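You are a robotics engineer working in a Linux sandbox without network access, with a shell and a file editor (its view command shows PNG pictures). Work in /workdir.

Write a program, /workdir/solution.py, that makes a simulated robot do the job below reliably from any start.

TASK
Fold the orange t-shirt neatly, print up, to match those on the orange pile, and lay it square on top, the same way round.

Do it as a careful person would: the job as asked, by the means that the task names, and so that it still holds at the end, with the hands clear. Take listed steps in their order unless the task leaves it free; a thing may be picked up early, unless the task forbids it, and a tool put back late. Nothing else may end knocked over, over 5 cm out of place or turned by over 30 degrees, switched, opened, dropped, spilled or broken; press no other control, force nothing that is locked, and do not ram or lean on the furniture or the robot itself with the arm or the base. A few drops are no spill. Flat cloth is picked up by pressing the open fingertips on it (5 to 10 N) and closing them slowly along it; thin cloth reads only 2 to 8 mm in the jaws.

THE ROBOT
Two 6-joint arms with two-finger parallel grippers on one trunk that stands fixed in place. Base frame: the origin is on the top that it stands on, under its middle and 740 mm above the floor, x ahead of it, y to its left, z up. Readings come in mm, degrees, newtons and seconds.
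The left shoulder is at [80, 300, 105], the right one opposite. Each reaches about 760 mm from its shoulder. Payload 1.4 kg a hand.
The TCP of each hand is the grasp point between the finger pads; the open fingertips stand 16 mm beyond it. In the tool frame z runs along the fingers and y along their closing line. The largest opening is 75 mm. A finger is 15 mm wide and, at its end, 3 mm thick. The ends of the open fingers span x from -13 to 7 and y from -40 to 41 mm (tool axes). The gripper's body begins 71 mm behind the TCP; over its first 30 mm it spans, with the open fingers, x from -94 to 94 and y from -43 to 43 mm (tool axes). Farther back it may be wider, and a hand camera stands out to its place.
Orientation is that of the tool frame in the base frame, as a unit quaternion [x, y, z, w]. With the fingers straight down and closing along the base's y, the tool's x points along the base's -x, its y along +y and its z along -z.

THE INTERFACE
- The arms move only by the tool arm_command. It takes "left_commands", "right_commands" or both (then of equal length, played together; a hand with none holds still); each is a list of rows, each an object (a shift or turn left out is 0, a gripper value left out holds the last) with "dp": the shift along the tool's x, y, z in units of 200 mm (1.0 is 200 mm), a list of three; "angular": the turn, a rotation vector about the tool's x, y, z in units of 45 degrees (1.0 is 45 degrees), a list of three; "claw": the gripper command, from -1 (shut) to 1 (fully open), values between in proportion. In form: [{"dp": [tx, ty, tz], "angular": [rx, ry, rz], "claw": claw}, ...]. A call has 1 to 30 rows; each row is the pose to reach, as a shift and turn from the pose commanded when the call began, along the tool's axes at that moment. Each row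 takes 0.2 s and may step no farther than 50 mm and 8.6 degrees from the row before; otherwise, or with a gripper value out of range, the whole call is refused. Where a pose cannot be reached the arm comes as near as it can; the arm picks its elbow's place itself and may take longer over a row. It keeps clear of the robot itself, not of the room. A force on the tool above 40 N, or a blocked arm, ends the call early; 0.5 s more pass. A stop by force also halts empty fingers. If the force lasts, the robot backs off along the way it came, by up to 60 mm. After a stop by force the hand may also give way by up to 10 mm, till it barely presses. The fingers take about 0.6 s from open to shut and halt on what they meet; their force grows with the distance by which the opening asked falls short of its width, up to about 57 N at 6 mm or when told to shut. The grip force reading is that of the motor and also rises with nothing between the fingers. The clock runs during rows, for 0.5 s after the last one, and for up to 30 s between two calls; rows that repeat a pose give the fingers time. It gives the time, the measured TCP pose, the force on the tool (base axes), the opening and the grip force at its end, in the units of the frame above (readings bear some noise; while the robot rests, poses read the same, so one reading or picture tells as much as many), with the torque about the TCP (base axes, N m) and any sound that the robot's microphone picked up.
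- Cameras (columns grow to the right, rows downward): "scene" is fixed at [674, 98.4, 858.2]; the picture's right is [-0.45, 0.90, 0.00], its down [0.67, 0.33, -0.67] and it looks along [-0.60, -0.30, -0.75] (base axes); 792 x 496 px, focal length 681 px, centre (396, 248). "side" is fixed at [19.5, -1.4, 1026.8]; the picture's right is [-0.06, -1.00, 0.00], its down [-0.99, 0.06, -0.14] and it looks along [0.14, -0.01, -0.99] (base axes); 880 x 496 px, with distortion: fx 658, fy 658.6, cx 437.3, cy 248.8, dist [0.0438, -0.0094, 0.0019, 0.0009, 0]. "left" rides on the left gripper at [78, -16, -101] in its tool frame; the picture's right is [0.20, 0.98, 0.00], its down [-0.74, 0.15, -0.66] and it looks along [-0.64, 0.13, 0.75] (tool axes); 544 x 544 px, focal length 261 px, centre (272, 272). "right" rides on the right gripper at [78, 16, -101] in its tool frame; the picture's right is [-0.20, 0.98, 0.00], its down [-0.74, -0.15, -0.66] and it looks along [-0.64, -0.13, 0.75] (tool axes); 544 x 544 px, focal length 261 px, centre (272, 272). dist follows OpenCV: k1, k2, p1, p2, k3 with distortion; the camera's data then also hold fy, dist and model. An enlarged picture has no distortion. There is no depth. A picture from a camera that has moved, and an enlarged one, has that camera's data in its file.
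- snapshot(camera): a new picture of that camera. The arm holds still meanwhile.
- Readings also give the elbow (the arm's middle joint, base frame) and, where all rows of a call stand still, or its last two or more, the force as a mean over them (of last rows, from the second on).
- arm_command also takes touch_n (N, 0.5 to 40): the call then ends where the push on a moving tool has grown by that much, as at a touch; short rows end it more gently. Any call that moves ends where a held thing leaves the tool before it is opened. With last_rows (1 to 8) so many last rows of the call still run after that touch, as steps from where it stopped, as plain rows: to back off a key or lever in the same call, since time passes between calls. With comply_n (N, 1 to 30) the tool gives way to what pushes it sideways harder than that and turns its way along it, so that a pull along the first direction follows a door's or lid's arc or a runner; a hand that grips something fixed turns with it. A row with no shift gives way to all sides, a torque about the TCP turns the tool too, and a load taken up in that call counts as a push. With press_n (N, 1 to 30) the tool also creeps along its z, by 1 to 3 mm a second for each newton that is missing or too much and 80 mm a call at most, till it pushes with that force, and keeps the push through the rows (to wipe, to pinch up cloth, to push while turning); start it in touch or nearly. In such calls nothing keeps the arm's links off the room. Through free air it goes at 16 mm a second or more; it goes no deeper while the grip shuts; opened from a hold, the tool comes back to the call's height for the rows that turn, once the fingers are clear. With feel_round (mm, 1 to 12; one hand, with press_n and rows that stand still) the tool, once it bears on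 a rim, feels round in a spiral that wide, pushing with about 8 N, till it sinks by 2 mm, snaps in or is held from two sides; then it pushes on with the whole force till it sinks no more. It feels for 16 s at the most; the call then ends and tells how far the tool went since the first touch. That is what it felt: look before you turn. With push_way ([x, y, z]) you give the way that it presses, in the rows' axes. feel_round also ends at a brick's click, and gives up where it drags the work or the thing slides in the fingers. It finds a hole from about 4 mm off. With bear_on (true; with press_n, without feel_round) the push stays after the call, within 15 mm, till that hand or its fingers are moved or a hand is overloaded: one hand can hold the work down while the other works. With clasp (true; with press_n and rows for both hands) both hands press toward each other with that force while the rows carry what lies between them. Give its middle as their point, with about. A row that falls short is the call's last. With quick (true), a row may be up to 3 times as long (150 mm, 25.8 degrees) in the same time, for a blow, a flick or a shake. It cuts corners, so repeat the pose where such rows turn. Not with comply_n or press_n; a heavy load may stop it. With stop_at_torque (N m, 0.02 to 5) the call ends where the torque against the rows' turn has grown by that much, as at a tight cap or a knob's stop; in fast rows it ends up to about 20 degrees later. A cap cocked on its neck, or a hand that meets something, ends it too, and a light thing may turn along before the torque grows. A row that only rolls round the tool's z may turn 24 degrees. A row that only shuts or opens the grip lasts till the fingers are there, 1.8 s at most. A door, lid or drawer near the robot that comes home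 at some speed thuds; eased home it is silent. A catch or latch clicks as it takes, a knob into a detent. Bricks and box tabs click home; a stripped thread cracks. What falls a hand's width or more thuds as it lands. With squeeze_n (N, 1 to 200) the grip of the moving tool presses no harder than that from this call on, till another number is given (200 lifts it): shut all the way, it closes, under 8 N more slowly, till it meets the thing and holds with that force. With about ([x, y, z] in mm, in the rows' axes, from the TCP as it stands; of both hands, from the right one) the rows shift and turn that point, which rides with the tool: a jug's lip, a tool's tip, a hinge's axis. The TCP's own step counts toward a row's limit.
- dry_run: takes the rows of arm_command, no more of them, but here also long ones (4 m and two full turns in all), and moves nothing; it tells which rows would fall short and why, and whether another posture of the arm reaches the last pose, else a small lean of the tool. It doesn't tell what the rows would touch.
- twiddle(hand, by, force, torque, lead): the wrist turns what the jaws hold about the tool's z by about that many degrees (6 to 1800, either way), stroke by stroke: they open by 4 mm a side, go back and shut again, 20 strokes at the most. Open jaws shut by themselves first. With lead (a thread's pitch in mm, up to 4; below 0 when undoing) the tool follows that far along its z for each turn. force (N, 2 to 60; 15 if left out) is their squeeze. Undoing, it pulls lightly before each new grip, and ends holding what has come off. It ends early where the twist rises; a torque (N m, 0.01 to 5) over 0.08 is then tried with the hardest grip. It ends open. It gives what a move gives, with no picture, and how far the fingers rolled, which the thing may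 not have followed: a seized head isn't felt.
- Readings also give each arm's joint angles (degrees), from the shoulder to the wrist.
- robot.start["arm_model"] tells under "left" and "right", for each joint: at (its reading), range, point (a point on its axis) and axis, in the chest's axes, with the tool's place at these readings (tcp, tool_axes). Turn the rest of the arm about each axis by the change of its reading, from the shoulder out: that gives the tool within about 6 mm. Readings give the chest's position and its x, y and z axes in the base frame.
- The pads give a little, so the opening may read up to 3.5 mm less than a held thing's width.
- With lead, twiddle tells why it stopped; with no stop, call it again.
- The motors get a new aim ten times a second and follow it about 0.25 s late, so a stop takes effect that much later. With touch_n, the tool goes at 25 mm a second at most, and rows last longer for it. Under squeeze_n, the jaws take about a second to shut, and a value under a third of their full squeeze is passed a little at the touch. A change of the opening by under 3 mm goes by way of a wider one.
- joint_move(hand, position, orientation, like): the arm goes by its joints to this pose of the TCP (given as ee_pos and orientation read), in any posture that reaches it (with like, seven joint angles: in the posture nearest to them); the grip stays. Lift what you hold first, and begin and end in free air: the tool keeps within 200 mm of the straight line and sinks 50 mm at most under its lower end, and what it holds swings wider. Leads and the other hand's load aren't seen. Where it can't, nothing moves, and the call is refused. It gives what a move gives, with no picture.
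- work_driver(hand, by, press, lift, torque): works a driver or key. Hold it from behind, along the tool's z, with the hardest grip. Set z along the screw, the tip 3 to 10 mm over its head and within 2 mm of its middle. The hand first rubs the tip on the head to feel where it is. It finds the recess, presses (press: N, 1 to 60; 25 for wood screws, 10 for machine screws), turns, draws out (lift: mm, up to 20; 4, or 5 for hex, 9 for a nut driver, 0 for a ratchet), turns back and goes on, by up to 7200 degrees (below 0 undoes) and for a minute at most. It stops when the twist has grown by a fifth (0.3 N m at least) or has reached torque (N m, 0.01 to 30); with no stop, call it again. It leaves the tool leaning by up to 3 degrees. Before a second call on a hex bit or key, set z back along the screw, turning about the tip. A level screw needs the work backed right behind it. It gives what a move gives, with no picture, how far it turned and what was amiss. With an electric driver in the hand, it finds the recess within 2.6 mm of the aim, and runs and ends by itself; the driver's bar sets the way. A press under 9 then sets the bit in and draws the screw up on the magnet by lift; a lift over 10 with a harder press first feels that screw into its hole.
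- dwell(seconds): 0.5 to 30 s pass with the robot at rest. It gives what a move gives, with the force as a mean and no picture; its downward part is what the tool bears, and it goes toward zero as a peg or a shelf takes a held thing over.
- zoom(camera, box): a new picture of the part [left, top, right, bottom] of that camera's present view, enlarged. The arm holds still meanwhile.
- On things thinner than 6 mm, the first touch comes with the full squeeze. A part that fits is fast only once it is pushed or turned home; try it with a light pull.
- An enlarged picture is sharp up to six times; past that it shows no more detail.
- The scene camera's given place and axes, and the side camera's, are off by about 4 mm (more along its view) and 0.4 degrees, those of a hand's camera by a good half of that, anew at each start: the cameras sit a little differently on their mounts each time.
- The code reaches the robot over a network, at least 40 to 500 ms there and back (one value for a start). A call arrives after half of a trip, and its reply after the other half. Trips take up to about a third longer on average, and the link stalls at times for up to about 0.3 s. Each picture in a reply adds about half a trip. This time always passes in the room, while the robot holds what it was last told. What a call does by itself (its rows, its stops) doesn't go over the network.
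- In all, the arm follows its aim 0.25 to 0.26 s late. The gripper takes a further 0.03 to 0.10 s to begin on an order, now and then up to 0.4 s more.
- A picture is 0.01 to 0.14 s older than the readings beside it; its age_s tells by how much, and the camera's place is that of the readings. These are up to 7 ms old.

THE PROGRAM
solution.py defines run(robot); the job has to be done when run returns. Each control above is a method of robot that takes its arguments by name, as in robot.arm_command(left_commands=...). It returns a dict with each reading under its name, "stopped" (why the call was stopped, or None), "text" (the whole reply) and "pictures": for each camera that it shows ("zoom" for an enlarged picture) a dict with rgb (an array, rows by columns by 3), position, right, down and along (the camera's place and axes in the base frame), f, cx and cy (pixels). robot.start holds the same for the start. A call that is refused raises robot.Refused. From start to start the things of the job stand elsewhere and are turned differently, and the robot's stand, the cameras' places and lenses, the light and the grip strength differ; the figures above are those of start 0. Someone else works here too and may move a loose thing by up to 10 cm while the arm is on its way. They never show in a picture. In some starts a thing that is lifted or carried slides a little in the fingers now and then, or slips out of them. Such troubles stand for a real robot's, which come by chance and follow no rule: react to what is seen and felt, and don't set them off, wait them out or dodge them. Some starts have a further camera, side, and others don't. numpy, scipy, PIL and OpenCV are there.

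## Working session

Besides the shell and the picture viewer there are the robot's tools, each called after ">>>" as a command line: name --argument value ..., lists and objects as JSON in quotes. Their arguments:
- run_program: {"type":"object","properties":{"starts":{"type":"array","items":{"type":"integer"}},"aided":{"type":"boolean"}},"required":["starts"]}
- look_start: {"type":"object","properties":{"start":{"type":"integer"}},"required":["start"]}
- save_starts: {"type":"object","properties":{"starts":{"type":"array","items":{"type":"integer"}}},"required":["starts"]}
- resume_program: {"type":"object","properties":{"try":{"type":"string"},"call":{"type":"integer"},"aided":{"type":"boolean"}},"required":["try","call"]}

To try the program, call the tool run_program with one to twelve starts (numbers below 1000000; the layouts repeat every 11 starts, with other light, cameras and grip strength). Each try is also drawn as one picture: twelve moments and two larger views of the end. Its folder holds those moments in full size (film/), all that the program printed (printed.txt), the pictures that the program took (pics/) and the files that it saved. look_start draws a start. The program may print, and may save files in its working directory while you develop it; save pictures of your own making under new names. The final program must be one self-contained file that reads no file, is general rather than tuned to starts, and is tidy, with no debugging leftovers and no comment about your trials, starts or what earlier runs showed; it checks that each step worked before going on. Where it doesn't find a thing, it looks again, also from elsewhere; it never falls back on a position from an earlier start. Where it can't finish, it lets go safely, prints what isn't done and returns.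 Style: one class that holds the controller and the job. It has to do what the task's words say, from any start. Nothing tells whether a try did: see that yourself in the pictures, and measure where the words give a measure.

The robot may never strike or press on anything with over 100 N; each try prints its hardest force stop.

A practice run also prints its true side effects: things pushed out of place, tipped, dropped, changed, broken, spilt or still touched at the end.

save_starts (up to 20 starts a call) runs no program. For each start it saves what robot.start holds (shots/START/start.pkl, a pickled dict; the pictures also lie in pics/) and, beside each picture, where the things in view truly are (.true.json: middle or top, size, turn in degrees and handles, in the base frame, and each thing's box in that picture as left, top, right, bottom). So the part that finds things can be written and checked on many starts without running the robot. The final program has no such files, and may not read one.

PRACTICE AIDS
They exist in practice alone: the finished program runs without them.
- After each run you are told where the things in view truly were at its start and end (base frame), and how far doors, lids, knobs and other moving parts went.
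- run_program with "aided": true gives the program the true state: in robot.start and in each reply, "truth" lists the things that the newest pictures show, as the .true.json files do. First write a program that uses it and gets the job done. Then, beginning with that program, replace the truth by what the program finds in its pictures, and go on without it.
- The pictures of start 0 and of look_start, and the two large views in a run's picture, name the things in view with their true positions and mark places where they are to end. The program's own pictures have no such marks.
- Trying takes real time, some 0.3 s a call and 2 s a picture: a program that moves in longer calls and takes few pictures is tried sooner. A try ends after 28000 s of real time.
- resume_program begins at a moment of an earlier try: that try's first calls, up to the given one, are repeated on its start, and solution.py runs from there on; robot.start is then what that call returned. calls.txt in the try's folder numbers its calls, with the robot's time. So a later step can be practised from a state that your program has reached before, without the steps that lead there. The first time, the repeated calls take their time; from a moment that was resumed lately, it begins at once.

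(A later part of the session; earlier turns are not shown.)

```bash
cd /workdir && sed -n 1,330p src/d_job.py
```

```text
    # ------------------------------------------------------- spreading the shirt

    def pinch_tip(self, view, tip, hands=HANDS):
        """Pinch a tip with the hand that suits it best; gives that hand, or None after a miss."""
        grip = self.grip_at(view, tip)
        return next(iter(self.pinch_any(*({hand: grip} for hand in hands)) or [None]))

    def draw_out(self, hand):
        """Let the shirt hang from one hand, then trail it across the table."""
        def to(x, y, z):
            at = [x, SIDE[hand] * y, z]
            return {hand: {'at': at, 'yaw': self.outward(hand, at), 'lean': 0}}

        self.move(to(290, 50, 350), to(290, -30, 600))
        self.move(to(290, -30, 490), to(290, -30, 610), to(290, -30, 490), to(290, -30, 600), quick=True)
        self.move(to(270, -170, 540), to(310, 290, 60))

    def take_ends(self, view, tip):
        """Take the shirt by a tip and by the end that then hangs lowest; false where that fails."""
        hand = self.pinch_tip(view, tip)
        for again in (True, True, False):
            if not hand:
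                return False
            self.draw_out(hand)
            for _ in range(2):
                view = self.look()
                distance = np.linalg.norm(view['points'] - self.pose(hand)[0][:2], axis=1)
                other = self.pinch_tip(view, view['points'][np.argmax(distance)], [OTHER[hand]])
                if other:
                    break
            if other and distance.max() > (400 if again else 250):
                return True
            self.release([hand])
            hand = other
        self.release()
        return False

    def hang_up(self, height, creased=False):
        """Raise the held edge level in front of the robot, pull it taut and shake the shirt out; gives its length.

        For a crease the hands turn along with it; else they face ahead. Hands in each other's way come abreast first.
        """
        left, right = (self.aim[hand][:2] for hand in HANDS)
        span, turn = np.linalg.norm(left - right), wrap(heading(left - right) - 90)

        def leg(share, z):
            middle, goals = (1 - share) * (left + right) / 2 + share * np.array([385, 0]), {}
            for hand in HANDS:
                at = np.r_[middle + SIDE[hand] * span / 2 * towards(90 + (1 - share) * turn), z]
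                at[0] = np.clip(at[0], 150 + .35 * z, self.wall - 70)
                yaw = self.aim[hand][3] - (share * turn if creased else min(1.5 * share, 1) * self.aim[hand][3])
                goals[hand] = {'at': at, 'yaw': self.rolled(hand, at, yaw), 'lean': [0, -10 * SIDE[hand] * creased]}
            return goals

        rising = [leg(.1, 200), leg(.4, height - 100), leg(.7, height), leg(1, height)]
        if abs(turn) > 40 and not self.passable(*rising):
            self.travel(leg(.7, 90))
            rising = [leg(.8, 200), leg(1, height - 100), leg(1, height)]
        self.move(*rising)
        if not all(map(self.holds, HANDS)):
            raise RuntimeError('the shirt slipped from a hand')
        while span < 620:
            span += 40
            self.move({hand: {'at': [385, SIDE[hand] * span / 2, height]} for hand in HANDS})
            reached = self.pose('left')[0][1] - self.pose('right')[0][1]
            if span - reached > 20:
                break
        self.move(*({hand: {'at': [x, SIDE[hand] * (reached + 8) / 2, height]} for hand in HANDS}
                    for x in (310, 420, 310, 385)), quick=True)
        return reached + 8

    def lay_down(self, span, path, turn=0):
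        """Take the hands, side by side and turned by an angle, through places for the middle between them."""
        apart = np.r_[span / 2 * towards(90 + turn), 0]
        self.move(*({hand: {'at': (at := middle + SIDE[hand] * apart), 'yaw': self.rolled(hand, at, self.aim[hand][3] + turn)}
                     for hand in HANDS} for middle in path))

    def lay_across(self):
        """Hang the shirt up from both hands and lay it down towards the robot; true where a short edge is held."""
        span = self.hang_up(540)
        short = span < 375
        hang, far = (460, min(self.edge - 5, self.wall - 80, 500)) if short else (370, min(self.limit, 500))
        near = (115 if far > 460 else 100) + np.clip(span - 350, 0, 200) * .55
        middle = (far + near) / 2 if short else near
        height, slack = hang - (far - middle), max(hang - 50 - (far - near), 0)
        self.lay_down(span, [(far, 0, hang + 60), (far, 0, hang), (middle, 0, max(height, 50)),
                             (middle, 0, max(height - slack, 50)), (near, 0, 50)])
        return short

    def better_grip(self, view):
        """With the shirt laid down in both hands, take one step towards holding both hem corners.

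        A hem that lies free is taken at once; a free hem corner pairs with the one that is held;
        holding both sleeves frees the hem. False where no such grip was got.
        """
        ends = {hand: self.pose(hand)[0][:2] for hand in HANDS}
        hem = self.find_hem(view)
        if hem:
            self.release(rest=False)
            return self.pinch_hem(view, hem)
        sleeve, corner = self.find_sleeve(view), self.find_corner(view, ends)
        tip = sleeve[0] if sleeve else view['points'][np.argmax(view['points'][:, 0])]
        hand = min(HANDS, key=lambda h: np.linalg.norm(ends[h] - (sleeve[1] if sleeve else tip)))
        if sleeve and np.linalg.norm(ends[hand] - tip) > 310:
            hand = OTHER[hand]
        elif corner and not (sleeve and np.linalg.norm(corner[0] - tip) < 60):
            tip, hand = corner[0], OTHER[corner[1]]
        elif tip[0] < ends[hand][0] + 90:
            return False
        self.release([hand], rest=False)
        return bool(self.pinch_tip(view, tip, [hand]))

    def pinch_hem(self, view, corners):
        corners = sorted(corners, key=lambda corner: -corner[1])
        return bool(self.pinch_any({hand: self.grip_at(view, corner) for hand, corner in zip(HANDS, corners)}))

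    def open_out(self, attempt):
        """Work round the shirt till it lies flat with its hem in both hands; gives its lie and the view, or None."""
        view = self.look()
        hem, sleeve = self.find_hem(view), self.find_sleeve(view)
        outermost = view['points'][np.argmax(view['points'] @ towards(70 * np.sin(2.4 * attempt)))]
        if self.pinch_hem(view, hem) if hem else self.take_ends(view, sleeve[0] if sleeve and attempt else outermost):
            for _ in range(7):
                short = self.lay_across()
                view = self.look()
                lie, slack, body, sleeves = self.fit_pattern(view, 180)
                if short and body < 32 and sleeves < 72 and slack < 100:
                    return lie, view
                if not self.better_grip(view):
                    break
            self.release()
        return None

    # ----------------------------------------------------------------- folding

    def find_middle(self):
        """Let go of a shirt that lies print up; gives the view, its lie and the pattern points at which to halve it."""
        self.release()
        view = self.look()
        lie = self.read_lie(view, 180)
        across, along = self.in_pattern(lie, view['points']).T
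        sides = np.percentile(across[np.abs(along - MIDDLE - 15) < 10], [1, 99])
        self.note('sides', lie, sides)
        if np.abs(np.abs(sides) - HEM[0]).max() > 45:
            raise RuntimeError('the shirt does not lie flat')
        return view, lie, np.c_[sides + [30, -30], [MIDDLE + self.lower[True]] * 2]

    def turn_hem_up(self, lie):
        """Lay the hem of a shirt that lies face down on its collar; gives the view, its lie and points on the fold."""
        lie = np.r_[min(lie[0], self.edge + 45), lie[1:]]  # What hangs over the table's edge is not seen at its length.
        places = [np.minimum(np.r_[self.on_table(lie, (0, 19 + 2 * self.lower[False] + back)), z], [self.wall - 60, np.inf, np.inf]) for back, z in HEM_UP]
        self.lay_down(self.aim['left'][1] - self.aim['right'][1], places, wrap(lie[2] - 180))
        self.release()
        view = self.look(10)
        slope, bottom, _ = self.find_fold(view, lie)
        self.note('fold', lie, slope, bottom)
        self.stage('over', self.on_table(lie, (0, 120)), 270)
        if abs(bottom - HEM[1] / 2) > 35 or abs(slope) > .15:
            raise RuntimeError('the hem did not come to lie on the collar')
        return view, lie, [(across, bottom - 7 + slope * across) for across in (-130, 130)]

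    def halve(self, lie, view):
        """Hang the flat shirt up by its middle and lay it print up, with its lower half under; gives it as measure does."""
        face_up = self.find_flask(view) is not None
        view, lie, points = self.find_middle() if face_up else self.turn_hem_up(lie)
        spots = sorted(self.on_table(lie, points), key=lambda spot: -spot[1])
        if not self.pinch_any({hand: (spot, lie[2] + 90) for hand, spot in zip(HANDS, spots)},
                              play=10, least=dict.fromkeys(HANDS, TWO_LAYERS), view=view):
            raise RuntimeError('the middle could not be pinched')
        down = 180 * face_up  # The hands lay it down away from the side that bears the print.
        span, way = self.hang_up(330, creased=True), towards(down)[0] * self.hem_side
        centre = np.array([min(310, self.limit - 135 - 30 * towards(down)[0]), 60 * way])
        turn = 25 * way  # Aslant, so that both hands get at its side.
        self.lay_down(span, [np.r_[centre + (120 - back) * towards(down + turn), z] for back, z in HALVING], turn)
        self.release()
        return self.measure(down + turn, face_up)

    def measure(self, down, face_up=None):
        """The shirt folded in half, with its fold roughly towards `down`: the view of it, its pose and its length.

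        Just after the fold, with the way up that it lay before, a miss is kept in mind for the next time.
        """
        view = self.look(10)
        lie = self.read_lie(view, down)
        flask = self.on_table(lie, (0, FLASK_DOWN))
        for _ in range(3):
            slope, bottom, waviness = self.find_fold(view, lie)
            down = lie[2] + np.degrees(np.arctan(slope))
            lie = np.r_[flask - FLASK_DOWN * towards(down), down]
        across, along = self.in_pattern(lie, view['points']).T
        top = np.percentile(along[np.abs(across) < 75], .3)
        self.note('measured', lie, top, bottom, waviness, across.min(), across.max(),
                  'tops', np.int_([along[np.abs(across - middle) < 3].min(initial=999) for middle in range(-160, 161, 20)]))
        self.stage('half', self.on_table(lie, (0, 120)), 270)
        if face_up is not None and waviness < 8:
            self.lower[face_up] += np.clip(.6 * (MIDDLE - 5 - bottom), -15, 15)
        if not (-22 < bottom - top - FOLDED_LENGTH < 16 and -32 < top < 12 and waviness < 8):
            raise RuntimeError('the shirt did not fold neatly in half')
        return {'view': view, 'pose': np.r_[self.on_table(lie, (0, (top + bottom) / 2)), wrap(down + 180)],
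                'length': bottom - top, 'flask': FLASK_DOWN - (top + bottom) / 2}

    def take_side(self, half, side, target):
        """Pinch both ends of the fold line on the shirt's left (1) or right side, so that it can be turned to a pose.

        Gives the hold: the line's middle with the collar's heading, and each hand's place along the line,
        the cloth that it has to spare across it, its error of aim and its yaw.
        """
        line, last = (np.r_[self.on_packet(pose, (0, side * SIDE_FOLD)), pose[2]] for pose in (half['pose'], target))
        ends = dict(zip(HANDS[::-self.hem_side], (half['length'] / 2 - 41, 18 - half['length'] / 2)))
        grips = {}
        for hand, end in ends.items():
            rolls = np.array([pose[2] - self.outward(hand, self.on_packet(pose, (end, 0))) for pose in (line, last)])
            back = min(0, 180, key=lambda back: (np.abs(wrap(rolls + back)) * [1.2, 1]).max())
            grips[hand] = self.on_packet(line, (end, 0)), line[2] + back
        pinched = self.pinch_any(grips, lift=20, play=10, backs=[0], view=half['view'],
                                 least=dict(zip(ends, (FOUR_LAYERS, TWO_LAYERS))))
        if not pinched:
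            raise RuntimeError('the side could not be pinched')
        hold = {'line': line, 'side': side}
        for hand, (error, jaw) in pinched.items():
            at, axes = self.pose(hand)
            along, across = self.in_packet(line, (at + 14 * axes[:, 2])[:2] + error)
            hold[hand] = {'along': along, 'spare': side * across - (jaw - JAW) / 2,
                          'error': self.in_packet(line, line[:2] + error), 'yaw': self.aim[hand][3] - line[2]}
        self.note('hold', hold)
        return hold

    def stop(self, hold, line, z, upright, error=0):
        """The hands' (place, yaw) for holding the shirt's side along a line.

        `upright` is how nearly the cloth hangs, and `error` the share of the hands' error at the pinch that is left.
        """
        stop = {}
        for hand in HANDS:
            grip = hold[hand]
            place = np.array([grip['along'] + (1 - error) * 5 * np.sign(grip['along']), (1 - upright) * hold['side'] * grip['spare']])
            tip = np.r_[self.on_packet(line, place - error * grip['error']), z + upright * grip['spare']]
            stop[hand] = tip, self.rolled(hand, tip, grip['yaw'] + line[2])
        return stop

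    def follow(self, legs):
        """Carry the cloth in both hands leg by leg, making up for the arms' sag but not for the cloth's pull."""
        for leg in legs:
            along = unit(leg['left']['at'] - leg['right']['at'])
            pull = (self.lag('left') - self.lag('right')) @ along / 2 * along
            self.move({**{hand: {**leg[hand], 'at': leg[hand]['at'] + [.7, .7, 1] * (self.lag(hand) - SIDE[hand] * pull)}
                          for hand in HANDS}, 'step': 25})
            if not all(map(self.holds, HANDS)):
                raise RuntimeError('the shirt slipped from a hand')

    def amend(self, leg, hold, target, error):
        """A leg that makes up for the shirt's error on the pile: half by the hands' places, half by the cloth let down."""
        amended = {}
        for hand, goal in leg.items():
            along, across = -error[:2] - np.radians(error[2]) * np.array([-hold['side'] * SIDE_FOLD, hold[hand]['along']])
            hung = min((goal['at'][2] - PILE_TOP) / 200, 1) / 2
            shift = np.r_[self.on_packet(target, (along, (1 - hung) * across)) - target[:2], hung * hold['side'] * across]
            amended[hand] = {**goal, 'at': goal['at'] + .9 * shift}
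        return amended

    def fold_sides(self, hold, target, path, height=0, check=lambda: (0, None)):
        """Hang the shirt up by the held side and lay it at a pose: the other side first, then the body back over it.

        The held side's sleeve trails under the body. Before the hands let go, `check` tells the misfit and the error;
        where that is large, they take the shirt up again the way it came and lay it anew.
        """
        begin, side = hold['line'], hold['side']
        target = np.r_[target[:2], begin[2] + wrap(target[2] - begin[2])]
        lines = [(np.r_[self.on_packet(target, (0, side * (SIDE_FOLD - GATHERED - back))), target[2]], height + z, min(z / 200, 1))
                 for back, z in path + LETTING_GO]
        peeled, (first, top, _) = np.r_[self.on_packet(begin, (0, -side * 90)), begin[2]], lines[0]
        stops = [self.stop(hold, begin + k * (peeled - begin), z, k, 1)
                 for k, z in ((.2, 70), (.5, 130), (.8, 190), (1, 250), (1, 310), (1, 365))]
        stops += [self.stop(hold, peeled + k * (first - peeled), top, 1, 1 - k)
                  for k in np.linspace(0, 1, 2 + int(abs(target[2] - begin[2]) / 10))[:-1]]
        legs = self.keep_apart(stops + [self.stop(hold, *line) for line in lines])
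        lifting, laying = legs[:len(stops) + 1], legs[len(stops):]
        for enough in ENOUGH:
            *way, down, opening, away = laying
            self.move(*({**leg, 'step': 30} for leg in lifting))
            self.stage('hang', target, 300)
            self.follow(way + [down, down])
            self.stage('lay', target, 200)
            misfit, error = check()
            if misfit <= enough:
                break
            lifting, laying = way[::-1], [self.amend(leg, hold, target, error) for leg in laying]
            if not self.passable(*lifting, *laying):
                break
        self.move({**{hand: {'by': opening[hand]['at'] - down[hand]['at'], 'lean': opening[hand]['lean'], 'jaw': JAW} for hand in HANDS},
                   'rows': 4, 'slowly': True}, {**away, 'step': 15})
        self.release()

    def set_aside(self, half):
        """Lay the halved shirt sideways, off the pile's side, which leaves the middle of the table to the pile."""
        target = np.array([min(self.limit + 5, 450) - SIDE_FOLD, -155 * self.pile_side, -90 * self.hem_side])
        self.fold_sides(self.take_side(half, self.hem_side, target), target, ASIDE)
        return self.measure(target[2] + 180)

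    def prepare(self, attempt):
        """Get the shirt flat, folded in half and set aside; gives it as measure does, or None."""
        flat = self.open_out(attempt)
        return flat and self.set_aside(self.halve(*flat))

    # --------------------------------------------------------------- the pile

    @property
    def near_hand(self):
        return HANDS[self.pile_side < 0]

    @staticmethod
    def on_packet(pose, point):
        """A point (towards the collar, to the left of that) of a folded shirt at pose (x, y, heading of the collar)."""
        return pose[:2] + point[0] * towards(pose[2]) + point[1] * towards(pose[2] + 90)

    @staticmethod
    def in_packet(pose, points):
        return (points - pose[:2]) @ towards(pose[2] + np.array([0, 90])).T

    def beyond(self, pose, points):
        """How far points lie outside a folded shirt at that pose."""
        return (np.abs(self.in_packet(pose, points)) - [FOLDED_LENGTH / 2, FOLDED_WIDTH / 2]).max(-1)

    def viewpoint(self, hand, centre, radius):
        """A goal from which the hand's camera sees a disc past the fingers, as nearly from above as may be."""
        picture = self.robot.start['pictures'][hand]
        at, axes = (np.array(self.robot.start[hand + '_ee_pos']),
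                    Rotation.from_quat(self.robot.start[hand + '_orientation']).as_matrix())
        mount = axes.T @ (picture['position'] - at)
        optics = axes.T @ np.array([picture[axis] for axis in ('right', 'down', 'along')]).T
```

```bash
cd /workdir && sed -n 331,640p src/d_job.py
```

```text
        swing, reach, z, roll, tip, nod = (grid.ravel() for grid in np.meshgrid(
            self.outward(hand, centre) + np.arange(-45, 46, 15), np.arange(170, 421, 50), np.arange(220, 381, 40),
            np.arange(-100, 101, 25), np.arange(5, 56, 10), (0, -15, -30)))
        at = np.c_[BASE[hand][:2] + reach[:, None] * towards(swing), z]
        yaw = swing + roll
        lean = tip[:, None] * towards(swing) + nod[:, None] * towards(yaw)
        axes = tool_axes(yaw, lean)
        rim = np.c_[centre + radius * towards(np.arange(0, 360, 30)), np.full(12, 45)]
        eye = at + axes @ mount
        ray = (rim - eye[:, None]) @ (axes @ optics)
        column, row = (ray[..., k] / np.maximum(ray[..., 2], 1) * picture['f'] for k in (0, 1))
        outside = np.maximum.reduce([np.abs(column) - picture['cx'] + 15, -row - picture['cy'] + 15, row + 25]).max(1)
        cost = 5 * np.maximum(outside, 0) + np.linalg.norm(eye[:, :2] - centre, axis=1) + .3 * z
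        k = np.argmin(np.where(self.free(hand, at, axes), cost, np.inf))
        return {'at': at[k], 'yaw': yaw[k], 'lean': lean[k], 'jaw': 75}

    def overlook(self, hand, near, top, radius=185):
        """The folded shirt near a place, from above: its pose and its points as (towards the collar, left); or None."""
        self.swing(hand, self.viewpoint(hand, near, radius))
        picture = self.snapshot(hand)
        flask, collar, points = self.read_print(picture, near, top)
        if collar is None:
            return None
        pose, eye = np.r_[self.on_packet(np.r_[flask, collar], -FLASK), collar], np.asarray(picture['position'])
        return pose, self.in_packet(pose, points + (points - eye[:2]) * 14 / (eye[2] - top))  # The outline lies lower.

    def find_pile(self):
        """Look for the pile on both sides of the robot; it settles which way round the shirt is folded."""
        shown = sum(self.top_view(self.snapshot(camera), PILE_TOP)[0] * np.sign(MAP_Y) * (np.abs(np.abs(MAP_Y) - 550) < 130)
                    for camera in self.cameras).sum()
        for x, hand in product((170, 330, 60), sorted(HANDS, key=lambda hand: -SIDE[hand] * shown)):
            found = self.overlook(hand, np.array([x, 530 * SIDE[hand]]), PILE_TOP, 230)
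            self.swing(hand, self.resting(hand))
            if found and SIDE[hand] * found[0][1] > 300:
                self.pile, self.pile_side = found[0], SIDE[hand]
                self.hem_side = SIDE[hand] if abs(wrap(self.pile[2])) < 90 else -SIDE[hand]
                return True
        return False

    def locate_top(self, top):
        """The pile's uppermost shirt, as overlook gives it. Its print is also read from close by, where tilt does not tell."""
        hand, near, found = self.near_hand, self.pile[:2], None
        for radius, aside in ((185, 0), (215, 0), (250, 60), (250, -60)):
            found = self.overlook(hand, near + [aside, 0], top, radius) or found
            if found and np.linalg.norm(found[0][:2] - near) < 45:
                break
            near = found[0][:2] if found else near
        if not found:
            raise RuntimeError('the print on the pile does not show')
        flask = self.on_packet(found[0], FLASK)
        yaw = self.outward(hand, flask)
        self.swing(hand, {'at': np.r_[flask + 30 * towards(yaw), top + 60], 'yaw': yaw, 'lean': 0, 'jaw': 75})
        close = self.read_print(self.snapshot(hand), flask, top)[0]
        if close is not None and np.linalg.norm(close - flask) < 55:
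            found[0][:2] += close - flask
        return found

    def locate_pile(self):
        """Update the pile's pose; gives the points of all that is orange there."""
        seen, points = self.locate_top(self.top)
        collar = self.pile[2] + wrap(seen[2] - self.offset[2] - self.pile[2])
        self.pile = np.r_[self.on_packet(np.r_[seen[:2], collar], -self.offset), collar]
        return self.on_packet(seen, points.T[..., None])

    def stroke(self, pose, shift):
        """How the near hand slides the pile by a shift, its fingers square to a side and in line with the middle.

        Gives (cost, first goal, last place), with the fingertips at the height of the table.
        """
        hand, way, distance = self.near_hand, heading(shift), np.linalg.norm(shift)
        skew = wrap(way - pose[2], 90)
        half = (FOLDED_LENGTH if abs(wrap(way - pose[2], 180)) < 45 else FOLDED_WIDTH) / 2
        tips = pose[:2] + (np.linspace(-35, distance, 5) - (half + 8) / np.cos(np.radians(skew)))[:, None] * towards(way)
        foot = BASE[hand][:2] + np.array(list(product((-35, 35), np.arange(-100, 101, 25))))
        room = self.beyond(pose, foot - np.linspace(0, 1, 11)[:, None, None] * shift).min(1)
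        room = room.min() + max(25 - room[0], 0)
        far = pose[0] + shift[0] + np.abs(towards(pose[2])) @ [FOLDED_LENGTH / 2, FOLDED_WIDTH / 2]
        if shift[0] > 0 and far > min(self.wall - 12, self.edge + 60):
            return np.inf, None, None
        if room < 0 or cdist(tips, foot).min() < 70 or cdist(tips, BASE[hand][None, :2]).min() < 160:
            return np.inf, None, None
        tip, back = (grid.ravel() for grid in np.meshgrid(np.arange(-25, 6, 5.), (0, 180)))
        outward = self.outward(hand, tips[2])
        yaw, lean = outward + wrap(way - skew + back - outward), tip[:, None] * towards(way - skew)
        axes = np.repeat(tool_axes(yaw, lean), 5, 0)
        at = np.tile(np.c_[tips, np.zeros(5)], (len(yaw), 1)) - 16 * axes[:, :, 2]
        cost = ((tip - 4) / np.where(back, 9, 4)) ** 2 + (skew / 18) ** 2 + np.exp(3 - room / 6)
        cost[~self.free(hand, at + 8 * UP, axes).reshape(-1, 5).all(1)] = np.inf
        k = np.argmin(cost)
        return cost[k], {'at': at[5 * k], 'yaw': yaw[k], 'lean': lean[k], 'jaw': 75}, at[5 * k + 4]

    def next_stroke(self, goal):
        """The shift that begins the best way of one or two strokes round the arm's foot to a pose; None where none helps."""
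        start, offset = np.r_[self.pile[:2], goal[2]], goal[:2] - self.pile[:2]
        ways = towards(goal[2] + np.add.outer(np.arange(0, 360, 90), np.arange(-28, 29, 7)))
        routes = [[way * (way @ offset)] for way in ways.reshape(-1, 2) if way @ offset > 15]
        for side, turn in product(range(4), (1, 3)):
            for pair in map(np.array, product(ways[side], ways[(side + turn) % 4])):
                lengths = np.linalg.solve(pair.T, offset)
                if lengths.min() > 25:
                    routes.append(pair * lengths[:, None])
        best = (offset @ offset / 150, None)
        for shifts in routes:
            cost, pose = np.sum((offset - np.sum(shifts, 0)) ** 2) / 150, start
            for shift in shifts:
                if cost < best[0]:
                    cost += 2.5 + self.stroke(pose, shift)[0]
                    pose = pose + np.r_[shift, 0]
            if cost < best[0]:
                best = cost, shifts[0]
        return best[1]

    def feel_table(self, hand, goal):
        """Lower the fingertips to a goal on the table; gives the height that they read there, or None on the pile."""
        above = goal['at'] + (self.top + 45) * UP
        self.swing(hand, {**goal, 'at': above})
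        for height in sorted({self.top - 20, PILE_TOP - 20, 0}, reverse=True):
            self.move({hand: {'at': goal['at'] + height * UP}, 'step': 15})
            if self.lag(hand)[2] < -18:
                self.move({hand: {'at': above}})
                return None
        self.move({hand: {'by': -14 * UP}})
        return self.pose(hand)[0][2] - goal['at'][2]

    def push(self, begin, end):
        """Push the pile's lowest shirt along, with the open fingertips just clear of the table, where they would jam."""
        hand, way = self.near_hand, unit(end - begin['at'])
        for back in (0, 25):
            start = begin['at'] - back * way
            floor = self.feel_table(hand, {**begin, 'at': start})
            if floor is not None:
                break
        else:
            raise RuntimeError('the fingers came down on the pile')
        height = floor + 13
        self.move({hand: {'at': start + height * UP}})
        with suppress(RuntimeError):  # A stroke that is stopped is made up for by the next one.
            for at in np.linspace(start, end + 8 * way, 2 + int(np.linalg.norm(end - start) / 45))[1:]:
                self.move({hand: {'at': at + height * UP}, 'step': 15})
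                jammed = self.lag(hand) @ way > 28
                height = max(height + (3 if jammed else .5 * (floor + 7 + at[2] - self.pose(hand)[0][2])), floor + 9)
        self.move({hand: {'by': 5 * UP - 35 * way}}, {hand: {'by': (self.top + 35) * UP}})

    def slide_pile(self, goal):
        """Slide the pile as near to a pose as strokes bring it; gives its points as last seen."""
        points = self.locate_pile() if self.unsure else None
        for _ in range(9):
            shift = self.next_stroke(goal)
            if shift is None:
                break
            _, begin, end = self.stroke(np.r_[self.pile[:2], goal[2]], shift)
            left = shift * (.45 if np.linalg.norm(shift) > 215 else 0)  # A long way is checked midway.
            self.unsure = True
            self.push(begin, end - np.r_[left, 0])
            self.pile = np.r_[self.pile[:2] + shift - left, goal[2]]
            points = self.locate_pile()
        self.unsure = False
        self.swing(self.near_hand, self.resting(self.near_hand))
        return points

    def fetch_pile(self, half):
        """Slide the pile up to the halved shirt, where both hands reach it one behind the other."""
        self.locate_pile()
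        if self.home is None:
            self.home = self.pile
        x = 330 - .6 * self.pile_side * wrap(self.home[2], 180)
        places = [np.array([x, self.pile_side * y, self.home[2]]) for y in range(115, 201, 5)]
        cloth = half['view']['outline']
        self.slide_pile(next((place for place in places if self.beyond(place, cloth).min() > 45), places[-1]))

    def return_pile(self):
        """Slide the pile back to where it stood; true where it is there."""
        self.slide_pile(self.home)
        return np.linalg.norm(self.pile[:2] - self.home[:2]) < 35

    # ----------------------------------------------------------------- stacking

    def misfit(self, half, target, before, close=None):
        """How the folded shirt lies on the pile, whose outline was `before`: its worst measure in mm, and its error.

        The error is the (along, across, turn) by which it would best be moved back. `close` is the print's place
        as a hand saw it, and stands in where the fixed cameras see little of that.
        """
        pictures = [self.snapshot(camera) for camera in self.cameras]
        found = [(*self.place_print(picture, half, target), -picture['along'][2]) for picture in pictures]
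        off, share, _ = max(found, key=lambda one: one[1] * one[2] ** 2)
        if share < .35 and close is not None:
            off = close
        added = ndimage.binary_opening(self.top_view(pictures[0], EDGE_HEIGHT)[0] & ~before) & (np.abs(MAP_Y) < 380)
        points = self.in_packet(target, np.c_[MAP_X[added], MAP_Y[added]])

        def faults(error):
            moved = self.in_packet(error, points)
            reach = np.array([moved.max(0, initial=0), -moved.min(0, initial=0)])
            return np.r_[(off - error) * [1, 1, 2.1], np.maximum(reach - [FOLDED_LENGTH / 2, FOLDED_WIDTH / 2], 0).ravel()]

        weights = np.r_[[.4 + share] * 3, [1] * 4]
        error = optimize.least_squares(lambda error: faults(error) * weights, off + .5, loss='soft_l1', f_scale=25).x
        self.note('lie', off, share, faults(np.zeros(3)), error)
        return np.abs(faults(np.zeros(3))).max(), np.clip(error, [-30, -30, -12], [30, 30, 12])

    def sight_pile(self):
        """The pile's pose and its outline on the map by the first fixed camera, in whose measure the shirt is laid."""
        picture, pose = self.snapshot(self.cameras[0]), self.pile
        near = self.on_packet(pose, FLASK)
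        cloth, seen, _ = self.top_view(picture, EDGE_HEIGHT)
        flask, collar, _ = self.read_print(picture, near, PILE_TOP)
        if (collar is not None and np.linalg.norm(flask - near) < 35 and abs(wrap(collar - pose[2])) < 8
                and self.sample(seen, flask + 45 * towards(np.arange(0, 360, 20))).mean() > .8):
            pose = np.r_[self.on_packet(np.r_[flask, collar], -FLASK), collar]
        return pose, ndimage.binary_dilation(cloth, iterations=2) & (self.beyond(pose, np.dstack([MAP_X, MAP_Y])) < 40)

    def stack(self, half):
        """Fold the halved shirt's sides under as it is laid on the pile; gives its misfit."""
        self.fetch_pile(half)
        half = self.measure(half['pose'][2] + 180)
        target, before = self.sight_pile()
        self.note('target', target)
        self.fold_sides(self.take_side(half, -self.hem_side, target), target, STACKING, PILE_TOP,
                        lambda: self.misfit(half, target, before))
        seen, _ = self.locate_top(PACKET_TOP)
        self.swing(self.near_hand, self.resting(self.near_hand))
        self.top, self.offset = PACKET_TOP, np.r_[self.in_packet(self.pile, seen[:2]), wrap(seen[2] - self.pile[2])]
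        shift = self.in_packet(self.pile, self.on_packet(seen, FLASK)) + [half['flask'], 0]
        self.stage('laid', self.pile, 190)
        self.note('laid', self.offset, 'shift', shift)
        return self.misfit(half, target, before, np.r_[shift, self.offset[2]])[0]

    def clear_pile(self):
        """Take the shirt off the pile, or from beside it, and set it down in the middle of the table."""
        view = self.look()
        away = self.beyond(self.pile, view['points'])
        if away.max() > 90:
            hand = self.pinch_tip(view, view['points'][np.argmax(away)])
        else:
            grips = ({self.near_hand: (self.pile[:2], self.pile[2] + turn)} for turn in (0, 90))
            hand = self.pinch_any(*grips, height=PILE_TOP + 10) and self.near_hand
        if not hand:
            return False
        side = self.pile_side
        for at in (np.r_[self.aim[hand][:2], 250], [290, 100 * side, 560], [290, -60 * side, 560], [290, -170 * side, 430],
                   [290, -200 * side, 110]):
            self.move({hand: {'at': self.ahead(at), 'yaw': self.outward(hand, self.ahead(at)), 'lean': 0}})
        self.release([hand])
        self.top, self.offset, self.unsure = PILE_TOP, np.zeros(3), True
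        return True

    # ------------------------------------------------------------------ the job

    def stage(self, *a):
        pass

    note = stage

    def attempt(self, step, *arguments):
        """A step's result; where it goes wrong, the hands let go and return to rest, and the result is None."""
        try:
            return step(*arguments)
        except (RuntimeError, self.robot.Refused) as trouble:
            print('Trouble:', trouble)
            self.recover()
            return None

    def job(self):
        """Fold and stack the shirt, afresh where it does not come out right; gives what is left undone."""
        self.recover()
        self.survey_table()
        if not any(self.attempt(self.find_pile) for _ in range(2)):
            return 'the pile was not found, so the shirt is not folded'
        for tries_left in range(self.TRIES - 1, -1, -1):
            half = next(filter(None, (self.attempt(self.prepare, attempt) for attempt in range(8))), None)
            if not half:
                return 'the shirt could not be folded neatly and is not on the pile'
            misfit = self.attempt(self.stack, half)
            square = misfit is not None and misfit < 23
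            if not square and tries_left:
                any(self.attempt(self.clear_pile) for _ in range(3))
            if self.home is not None and not any(self.attempt(self.return_pile) for _ in range(3)):
                return 'the pile is not back in its place' + ('' if square else ', and the shirt is not square on it')
            if square:
                return None
        return 'the shirt does not lie square on the pile'

    TRIES = 4

    def run(self):
        try:
            undone = self.job()
        except (RuntimeError, self.robot.Refused) as trouble:
            undone = f'the work was broken off: {trouble}'
            with suppress(RuntimeError, self.robot.Refused):
                self.recover()
        print(f'Not done: {undone}.' if undone else 'The shirt lies folded on its pile.')


def run(robot):
    ShirtFolder(robot).run()
```

>>> run_program --starts '[53,54,55,56,57,58,59,60,61,62,63,64]' --aided true

```text
start 53: the program ran to its end; ended at 546 s after 355 calls; force stops 0; side effects: none; picture: runs/038_start53/film.png
truly, at the start (base frame, mm): orange t-shirt middle [231.0, -126.0, 30.0], its own corners (two of the hem, then the upper outer ends) [[152.0, -138.0, 2.0], [232.0, -157.0, 4.0], [254.0, -209.0, 1.0], [145.0, -66.0, 1.0]], the middle of its top edge [332.0, -109.0, 9.0], 18% lying open; folded orange t-shirt middle [121.0, -565.0, 10.0], turned -113.0 degrees; folded orange t-shirt middle [111.0, -567.0, 31.0], turned -110.0 degrees
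truly, at the end (base frame, mm): orange t-shirt middle [104.0, -561.0, 52.0], its own corners (two of the hem, then the upper outer ends) [[200.0, -566.0, 43.0], [192.0, -622.0, 43.0], [177.0, -554.0, 43.0], [97.0, -601.0, 51.0]], the middle of its top edge [228.0, -595.0, 45.0], 30% lying open; folded orange t-shirt middle [123.0, -564.0, 31.0], turned -110.0 degrees
lie 14 [13  1  0]
lie 10 [3 4 3]
lie 7 [2 0 0]
lie 7 [1 1 0]
lie 22 [ 5 20  6]
misfit 22.0 at 461
t 545.5
The shirt lies folded on its pile.

start 54: the program ran to its end; ended at 459 s after 303 calls; force stops 0; side effects: none; picture: runs/038_start54/film.png
truly, at the start (base frame, mm): orange t-shirt middle [189.0, -148.0, 30.0], its own corners (two of the hem, then the upper outer ends) [[115.0, -117.0, 2.0], [174.0, -175.0, 4.0], [165.0, -232.0, 1.0], [147.0, -52.0, 1.0]], the middle of its top edge [284.0, -187.0, 9.0], 18% lying open; folded orange t-shirt middle [186.0, -527.0, 10.0], turned -62.0 degrees; folded orange t-shirt middle [180.0, -536.0, 31.0], turned -60.0 degrees
truly, at the end (base frame, mm): orange t-shirt middle [160.0, -499.0, 56.0], its own corners (two of the hem, then the upper outer ends) [[202.0, -383.0, 52.0], [264.0, -467.0, 43.0], [187.0, -455.0, 48.0], [203.0, -514.0, 55.0]], the middle of its top edge [253.0, -427.0, 44.0], 28% lying open; folded orange t-shirt middle [172.0, -500.0, 31.0], turned -56.0 degrees; folded orange t-shirt middle [174.0, -494.0, 10.0], turned -56.0 degrees
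lie 20 [20  3  2]
lie 23 [-7  7  0]
misfit 23.2 at 341
t 458.8
The shirt lies folded on its pile.

start 55: the program ran to its end; ended at 617 s after 321 calls; force stops 0; side effects: none; picture: runs/038_start55/film.png
truly, at the start (base frame, mm): orange t-shirt middle [146.0, 12.0, 30.0], its own corners (two of the hem, then the upper outer ends) [[224.0, -6.0, 2.0], [156.0, 41.0, 4.0], [154.0, 98.0, 1.0], [205.0, -75.0, 1.0]], the middle of its top edge [46.0, 32.0, 9.0], 18% lying open; folded orange t-shirt middle [205.0, 520.0, 31.0], turned 90.0 degrees; folded orange t-shirt middle [196.0, 516.0, 10.0], turned 88.0 degrees
truly, at the end (base frame, mm): orange t-shirt middle [224.0, 510.0, 52.0], its own corners (two of the hem, then the upper outer ends) [[115.0, 420.0, 51.0], [194.0, 504.0, 47.0], [190.0, 479.0, 42.0], [195.0, 542.0, 49.0]], the middle of its top edge [81.0, 498.0, 35.0], 32% lying open; folded orange t-shirt middle [207.0, 515.0, 31.0], turned 90.0 degrees; folded orange t-shirt middle [204.0, 512.0, 10.0], turned 90.0 degrees
lie 38 [-22 -17   1]
lie 29 [16 -5  1]
lie 28 [2 0 0]
lie 28 [-12  -1   0]
lie 28 [0 5 1]
misfit 28.5 at 511
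t 614.9
The shirt lies folded on its pile.

start 56: the program ran to its end; ended at 304 s after 165 calls; force stops 0; side effects: club tee is still touched; picture: runs/038_start56/film.png
truly, at the start (base frame, mm): orange t-shirt middle [162.0, -102.0, 30.0], its own corners (two of the hem, then the upper outer ends) [[82.0, -91.0, 2.0], [154.0, -132.0, 4.0], [160.0, -189.0, 1.0], [96.0, -20.0, 1.0]], the middle of its top edge [263.0, -115.0, 9.0], 18% lying open; folded orange t-shirt middle [112.0, -540.0, 10.0], turned -63.0 degrees; folded orange t-shirt middle [106.0, -549.0, 31.0], turned -60.0 degrees
truly, at the end (base frame, mm): orange t-shirt middle [212.0, 9.0, 20.0], its own corners (two of the hem, then the upper outer ends) [[190.0, -167.0, 7.0], [252.0, -159.0, 2.0], [214.0, 219.0, 16.0], [384.0, -40.0, 42.0]], the middle of its top edge [233.0, 196.0, 3.0], 36% lying open; flash card pack middle [31.0, 635.0, 9.0], turned -83.0 degrees
Trouble 238: prepare a move ended early (stopped in row 5 (left hand): the arm was blocked; the commanded pose is now the
out of time

start 57: the program ran to its end; ended at 369 s after 183 calls; force stops 0; side effects: club tee is still touched; picture: runs/038_start57/film.png
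truly, at the start (base frame, mm): orange t-shirt middle [183.0, -132.0, 30.0], its own corners (two of the hem, then the upper outer ends) [[120.0, -82.0, 2.0], [161.0, -153.0, 4.0], [137.0, -205.0, 1.0], [168.0, -28.0, 1.0]], the middle of its top edge [264.0, -194.0, 9.0], 18% lying open; folded orange t-shirt middle [134.0, -554.0, 10.0], turned -89.0 degrees; folded orange t-shirt middle [123.0, -561.0, 31.0], turned -87.0 degrees
truly, at the end (base frame, mm): orange t-shirt middle [304.0, -38.0, 21.0], its own corners (two of the hem, then the upper outer ends) [[371.0, -43.0, 2.0], [258.0, 124.0, 2.0], [227.0, 159.0, 39.0], [315.0, -287.0, 58.0]], the middle of its top edge [255.0, -70.0, 21.0], 40% lying open; folded orange t-shirt middle [134.0, -554.0, 10.0], turned -89.0 degrees; folded orange t-shirt middle [123.0, -561.0, 31.0], turned -87.0 degrees
Trouble 301: prepare the shirt did not fold neatly in half
out of time

start 58: the program ran to its end; ended at 388 s after 222 calls; force stops 0; side effects: club tee is still touched; picture: runs/038_start58/film.png
truly, at the start (base frame, mm): orange t-shirt middle [195.0, -38.0, 30.0], its own corners (two of the hem, then the upper outer ends) [[123.0, -3.0, 2.0], [179.0, -64.0, 4.0], [167.0, -120.0, 1.0], [158.0, 60.0, 1.0]], the middle of its top edge [288.0, -81.0, 9.0], 17% lying open; folded orange t-shirt middle [202.0, -584.0, 10.0], turned -105.0 degrees; folded orange t-shirt middle [192.0, -582.0, 31.0], turned -103.0 degrees
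truly, at the end (base frame, mm): orange t-shirt middle [310.0, -36.0, 17.0], its own corners (two of the hem, then the upper outer ends) [[287.0, -36.0, 2.0], [371.0, 193.0, 37.0], [230.0, 114.0, 1.0], [295.0, -293.0, 45.0]], the middle of its top edge [330.0, -61.0, 9.0], 44% lying open; folded orange t-shirt middle [202.0, -584.0, 10.0], turned -105.0 degrees; folded orange t-shirt middle [192.0, -582.0, 31.0], turned -103.0 degrees
Trouble 153: prepare the shirt did not fold neatly in half
Trouble 325: prepare the shirt did not fold neatly in half
out of time

start 59: the program ran to its end; ended at 509 s after 347 calls; force stops 0; side effects: none; picture: runs/038_start59/film.png
truly, at the start (base frame, mm): orange t-shirt middle [198.0, 67.0, 30.0], its own corners (two of the hem, then the upper outer ends) [[278.0, 77.0, 2.0], [198.0, 98.0, 4.0], [178.0, 151.0, 1.0], [282.0, 4.0, 1.0]], the middle of its top edge [97.0, 53.0, 9.0], 17% lying open; folded orange t-shirt middle [271.0, 509.0, 31.0], turned 92.0 degrees; folded orange t-shirt middle [263.0, 504.0, 10.0], turned 89.0 degrees; flash card pack middle [319.0, -685.0, 9.0], turned 97.0 degrees
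truly, at the end (base frame, mm): orange t-shirt middle [275.0, 487.0, 54.0], its own corners (two of the hem, then the upper outer ends) [[150.0, 446.0, 42.0], [165.0, 497.0, 43.0], [310.0, 449.0, 43.0], [229.0, 505.0, 52.0]], the middle of its top edge [159.0, 495.0, 53.0], 28% lying open; folded orange t-shirt middle [271.0, 488.0, 31.0], turned 91.0 degrees; folded orange t-shirt middle [268.0, 487.0, 10.0], turned 90.0 degrees
lie 14 [11  7  4]
lie 6 [6 4 3]
lie 4 [0 3 1]
lie 6 [3 1 1]
lie 10 [2 6 2]
misfit 9.9 at 408
t 508.2
The shirt lies folded on its pile.

start 60: the program ran to its end; ended at 320 s after 150 calls; force stops 0; side effects: club tee is still touched; picture: runs/038_start60/film.png
truly, at the start (base frame, mm): orange t-shirt middle [221.0, -67.0, 30.0], its own corners (two of the hem, then the upper outer ends) [[142.0, -79.0, 2.0], [222.0, -98.0, 4.0], [244.0, -150.0, 1.0], [135.0, -7.0, 1.0]], the middle of its top edge [322.0, -50.0, 9.0], 18% lying open; folded orange t-shirt middle [193.0, -545.0, 10.0], turned -62.0 degrees; folded orange t-shirt middle [187.0, -554.0, 31.0], turned -59.0 degrees
truly, at the end (base frame, mm): orange t-shirt middle [290.0, -27.0, 14.0], its own corners (two of the hem, then the upper outer ends) [[117.0, -143.0, 29.0], [127.0, 132.0, 24.0], [353.0, 157.0, 1.0], [400.0, -132.0, 39.0]], the middle of its top edge [484.0, -62.0, 4.0], 59% lying open; folded orange t-shirt middle [193.0, -545.0, 10.0], turned -62.0 degrees; folded orange t-shirt middle [187.0, -554.0, 31.0], turned -59.0 degrees
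truly, parts that move: brown mailer right inner wall turns from 90 (shut) to 0 (open) degrees: 0 at the start, 0 to 0 on the way, 0 at the end; brown mailer right wall top turns from 90 (shut) to 0 (open) degrees: 0 at the start, 0 to 0 on the way, 0 at the end
out of time

start 61: the program ran to its end; ended at 593 s after 413 calls; force stops 0; side effects: club pile was pushed out of place; picture: runs/038_start61/film.png
truly, at the start (base frame, mm): orange t-shirt middle [213.0, -55.0, 30.0], its own corners (two of the hem, then the upper outer ends) [[132.0, -50.0, 2.0], [207.0, -85.0, 4.0], [218.0, -141.0, 1.0], [141.0, 22.0, 1.0]], the middle of its top edge [315.0, -59.0, 9.0], 18% lying open; folded orange t-shirt middle [217.0, -523.0, 10.0], turned -77.0 degrees; folded orange t-shirt middle [207.0, -536.0, 31.0], turned -74.0 degrees
truly, at the end (base frame, mm): orange t-shirt middle [296.0, -374.0, 55.0], its own corners (two of the hem, then the upper outer ends) [[382.0, -309.0, 48.0], [328.0, -367.0, 49.0], [293.0, -331.0, 42.0], [375.0, -376.0, 56.0]], the middle of its top edge [443.0, -363.0, 29.0], 30% lying open; folded orange t-shirt middle [290.0, -371.0, 31.0], turned -70.0 degrees; folded orange t-shirt middle [284.0, -325.0, 10.0], turned -71.0 degrees
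truly, parts that move: brown mailer right inner wall turns from 90 (shut) to 0 (open) degrees: 0 at the start, 0 to 0 on the way, 0 at the end
lie 19 [0 7 5]
lie 15 [-1  0  6]
lie 20 [0 0 4]
lie 24 [7 1 1]
lie 26 [12  1  0]
misfit 26.0 at 489
Trouble 528: return_pile the fingers came down on the pile
Trouble 557: return_pile the fingers came down on the pile
Trouble 586: return_pile the fingers came down on the pile
t 592.4
Not done: the pile is not back in its place.

start 62: the program ran to its end; ended at 695 s after 378 calls; force stops 0; side effects: none; picture: runs/038_start62/film.png
truly, at the start (base frame, mm): orange t-shirt middle [207.0, -116.0, 30.0], its own corners (two of the hem, then the upper outer ends) [[134.0, -82.0, 2.0], [191.0, -142.0, 4.0], [180.0, -198.0, 1.0], [169.0, -19.0, 1.0]], the middle of its top edge [301.0, -158.0, 9.0], 18% lying open; folded orange t-shirt middle [248.0, -518.0, 10.0], turned -93.0 degrees; folded orange t-shirt middle [240.0, -520.0, 31.0], turned -91.0 degrees
truly, at the end (base frame, mm): orange t-shirt middle [227.0, -550.0, 56.0], its own corners (two of the hem, then the upper outer ends) [[311.0, -482.0, 56.0], [312.0, -544.0, 43.0], [280.0, -531.0, 48.0], [252.0, -596.0, 64.0]], the middle of its top edge [355.0, -540.0, 31.0], 27% lying open; folded orange t-shirt middle [228.0, -520.0, 31.0], turned -91.0 degrees; folded orange t-shirt middle [233.0, -524.0, 10.0], turned -92.0 degrees
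lie 19 [13  1 -1]
lie 7 [-3  3  0]
lie 7 [0 4 1]
lie 9 [0 0 0]
lie 16 [ 6 -1  2]
misfit 16.0 at 565
t 694.2
The shirt lies folded on its pile.

start 63: the program ran to its end; ended at 586 s after 377 calls; force stops 2, the hardest at 40 N; side effects: none; picture: runs/038_start63/film.png
truly, at the start (base frame, mm): orange t-shirt middle [135.0, -49.0, 30.0], its own corners (two of the hem, then the upper outer ends) [[72.0, 1.0, 2.0], [113.0, -70.0, 4.0], [89.0, -122.0, 1.0], [120.0, 55.0, 1.0]], the middle of its top edge [216.0, -111.0, 9.0], 18% lying open; folded orange t-shirt middle [186.0, -492.0, 10.0], turned -76.0 degrees; folded orange t-shirt middle [176.0, -505.0, 31.0], turned -73.0 degrees
truly, at the end (base frame, mm): orange t-shirt middle [158.0, -519.0, 55.0], its own corners (two of the hem, then the upper outer ends) [[253.0, -441.0, 50.0], [214.0, -479.0, 46.0], [212.0, -470.0, 43.0], [179.0, -565.0, 62.0]], the middle of its top edge [281.0, -483.0, 43.0], 28% lying open; folded orange t-shirt middle [172.0, -517.0, 31.0], turned -73.0 degrees; folded orange t-shirt middle [183.0, -502.0, 10.0], turned -74.0 degrees
lie 14 [3 0 2]
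lie 15 [3 0 3]
lie 13 [ 4 -2  1]
lie 10 [1 0 0]
lie 10 [1 1 0]
misfit 10.2 at 500
t 585.8
The shirt lies folded on its pile.

start 64: the program ran to its end; ended at 303 s after 153 calls; force stops 0; side effects: club tee is still touched; picture: runs/038_start64/film.png
truly, at the start (base frame, mm): orange t-shirt middle [231.0, -126.0, 30.0], its own corners (two of the hem, then the upper outer ends) [[152.0, -138.0, 2.0], [232.0, -157.0, 4.0], [254.0, -209.0, 1.0], [145.0, -66.0, 1.0]], the middle of its top edge [332.0, -109.0, 9.0], 18% lying open; folded orange t-shirt middle [121.0, -565.0, 10.0], turned -113.0 degrees; folded orange t-shirt middle [111.0, -567.0, 31.0], turned -110.0 degrees
truly, at the end (base frame, mm): orange t-shirt middle [281.0, 75.0, 25.0], its own corners (two of the hem, then the upper outer ends) [[320.0, -72.0, 2.0], [225.0, -89.0, 15.0], [341.0, 155.0, 1.0], [279.0, -44.0, 45.0]], the middle of its top edge [312.0, 235.0, 8.0], 24% lying open
Trouble 262: prepare the shirt did not fold neatly in half
out of time
```

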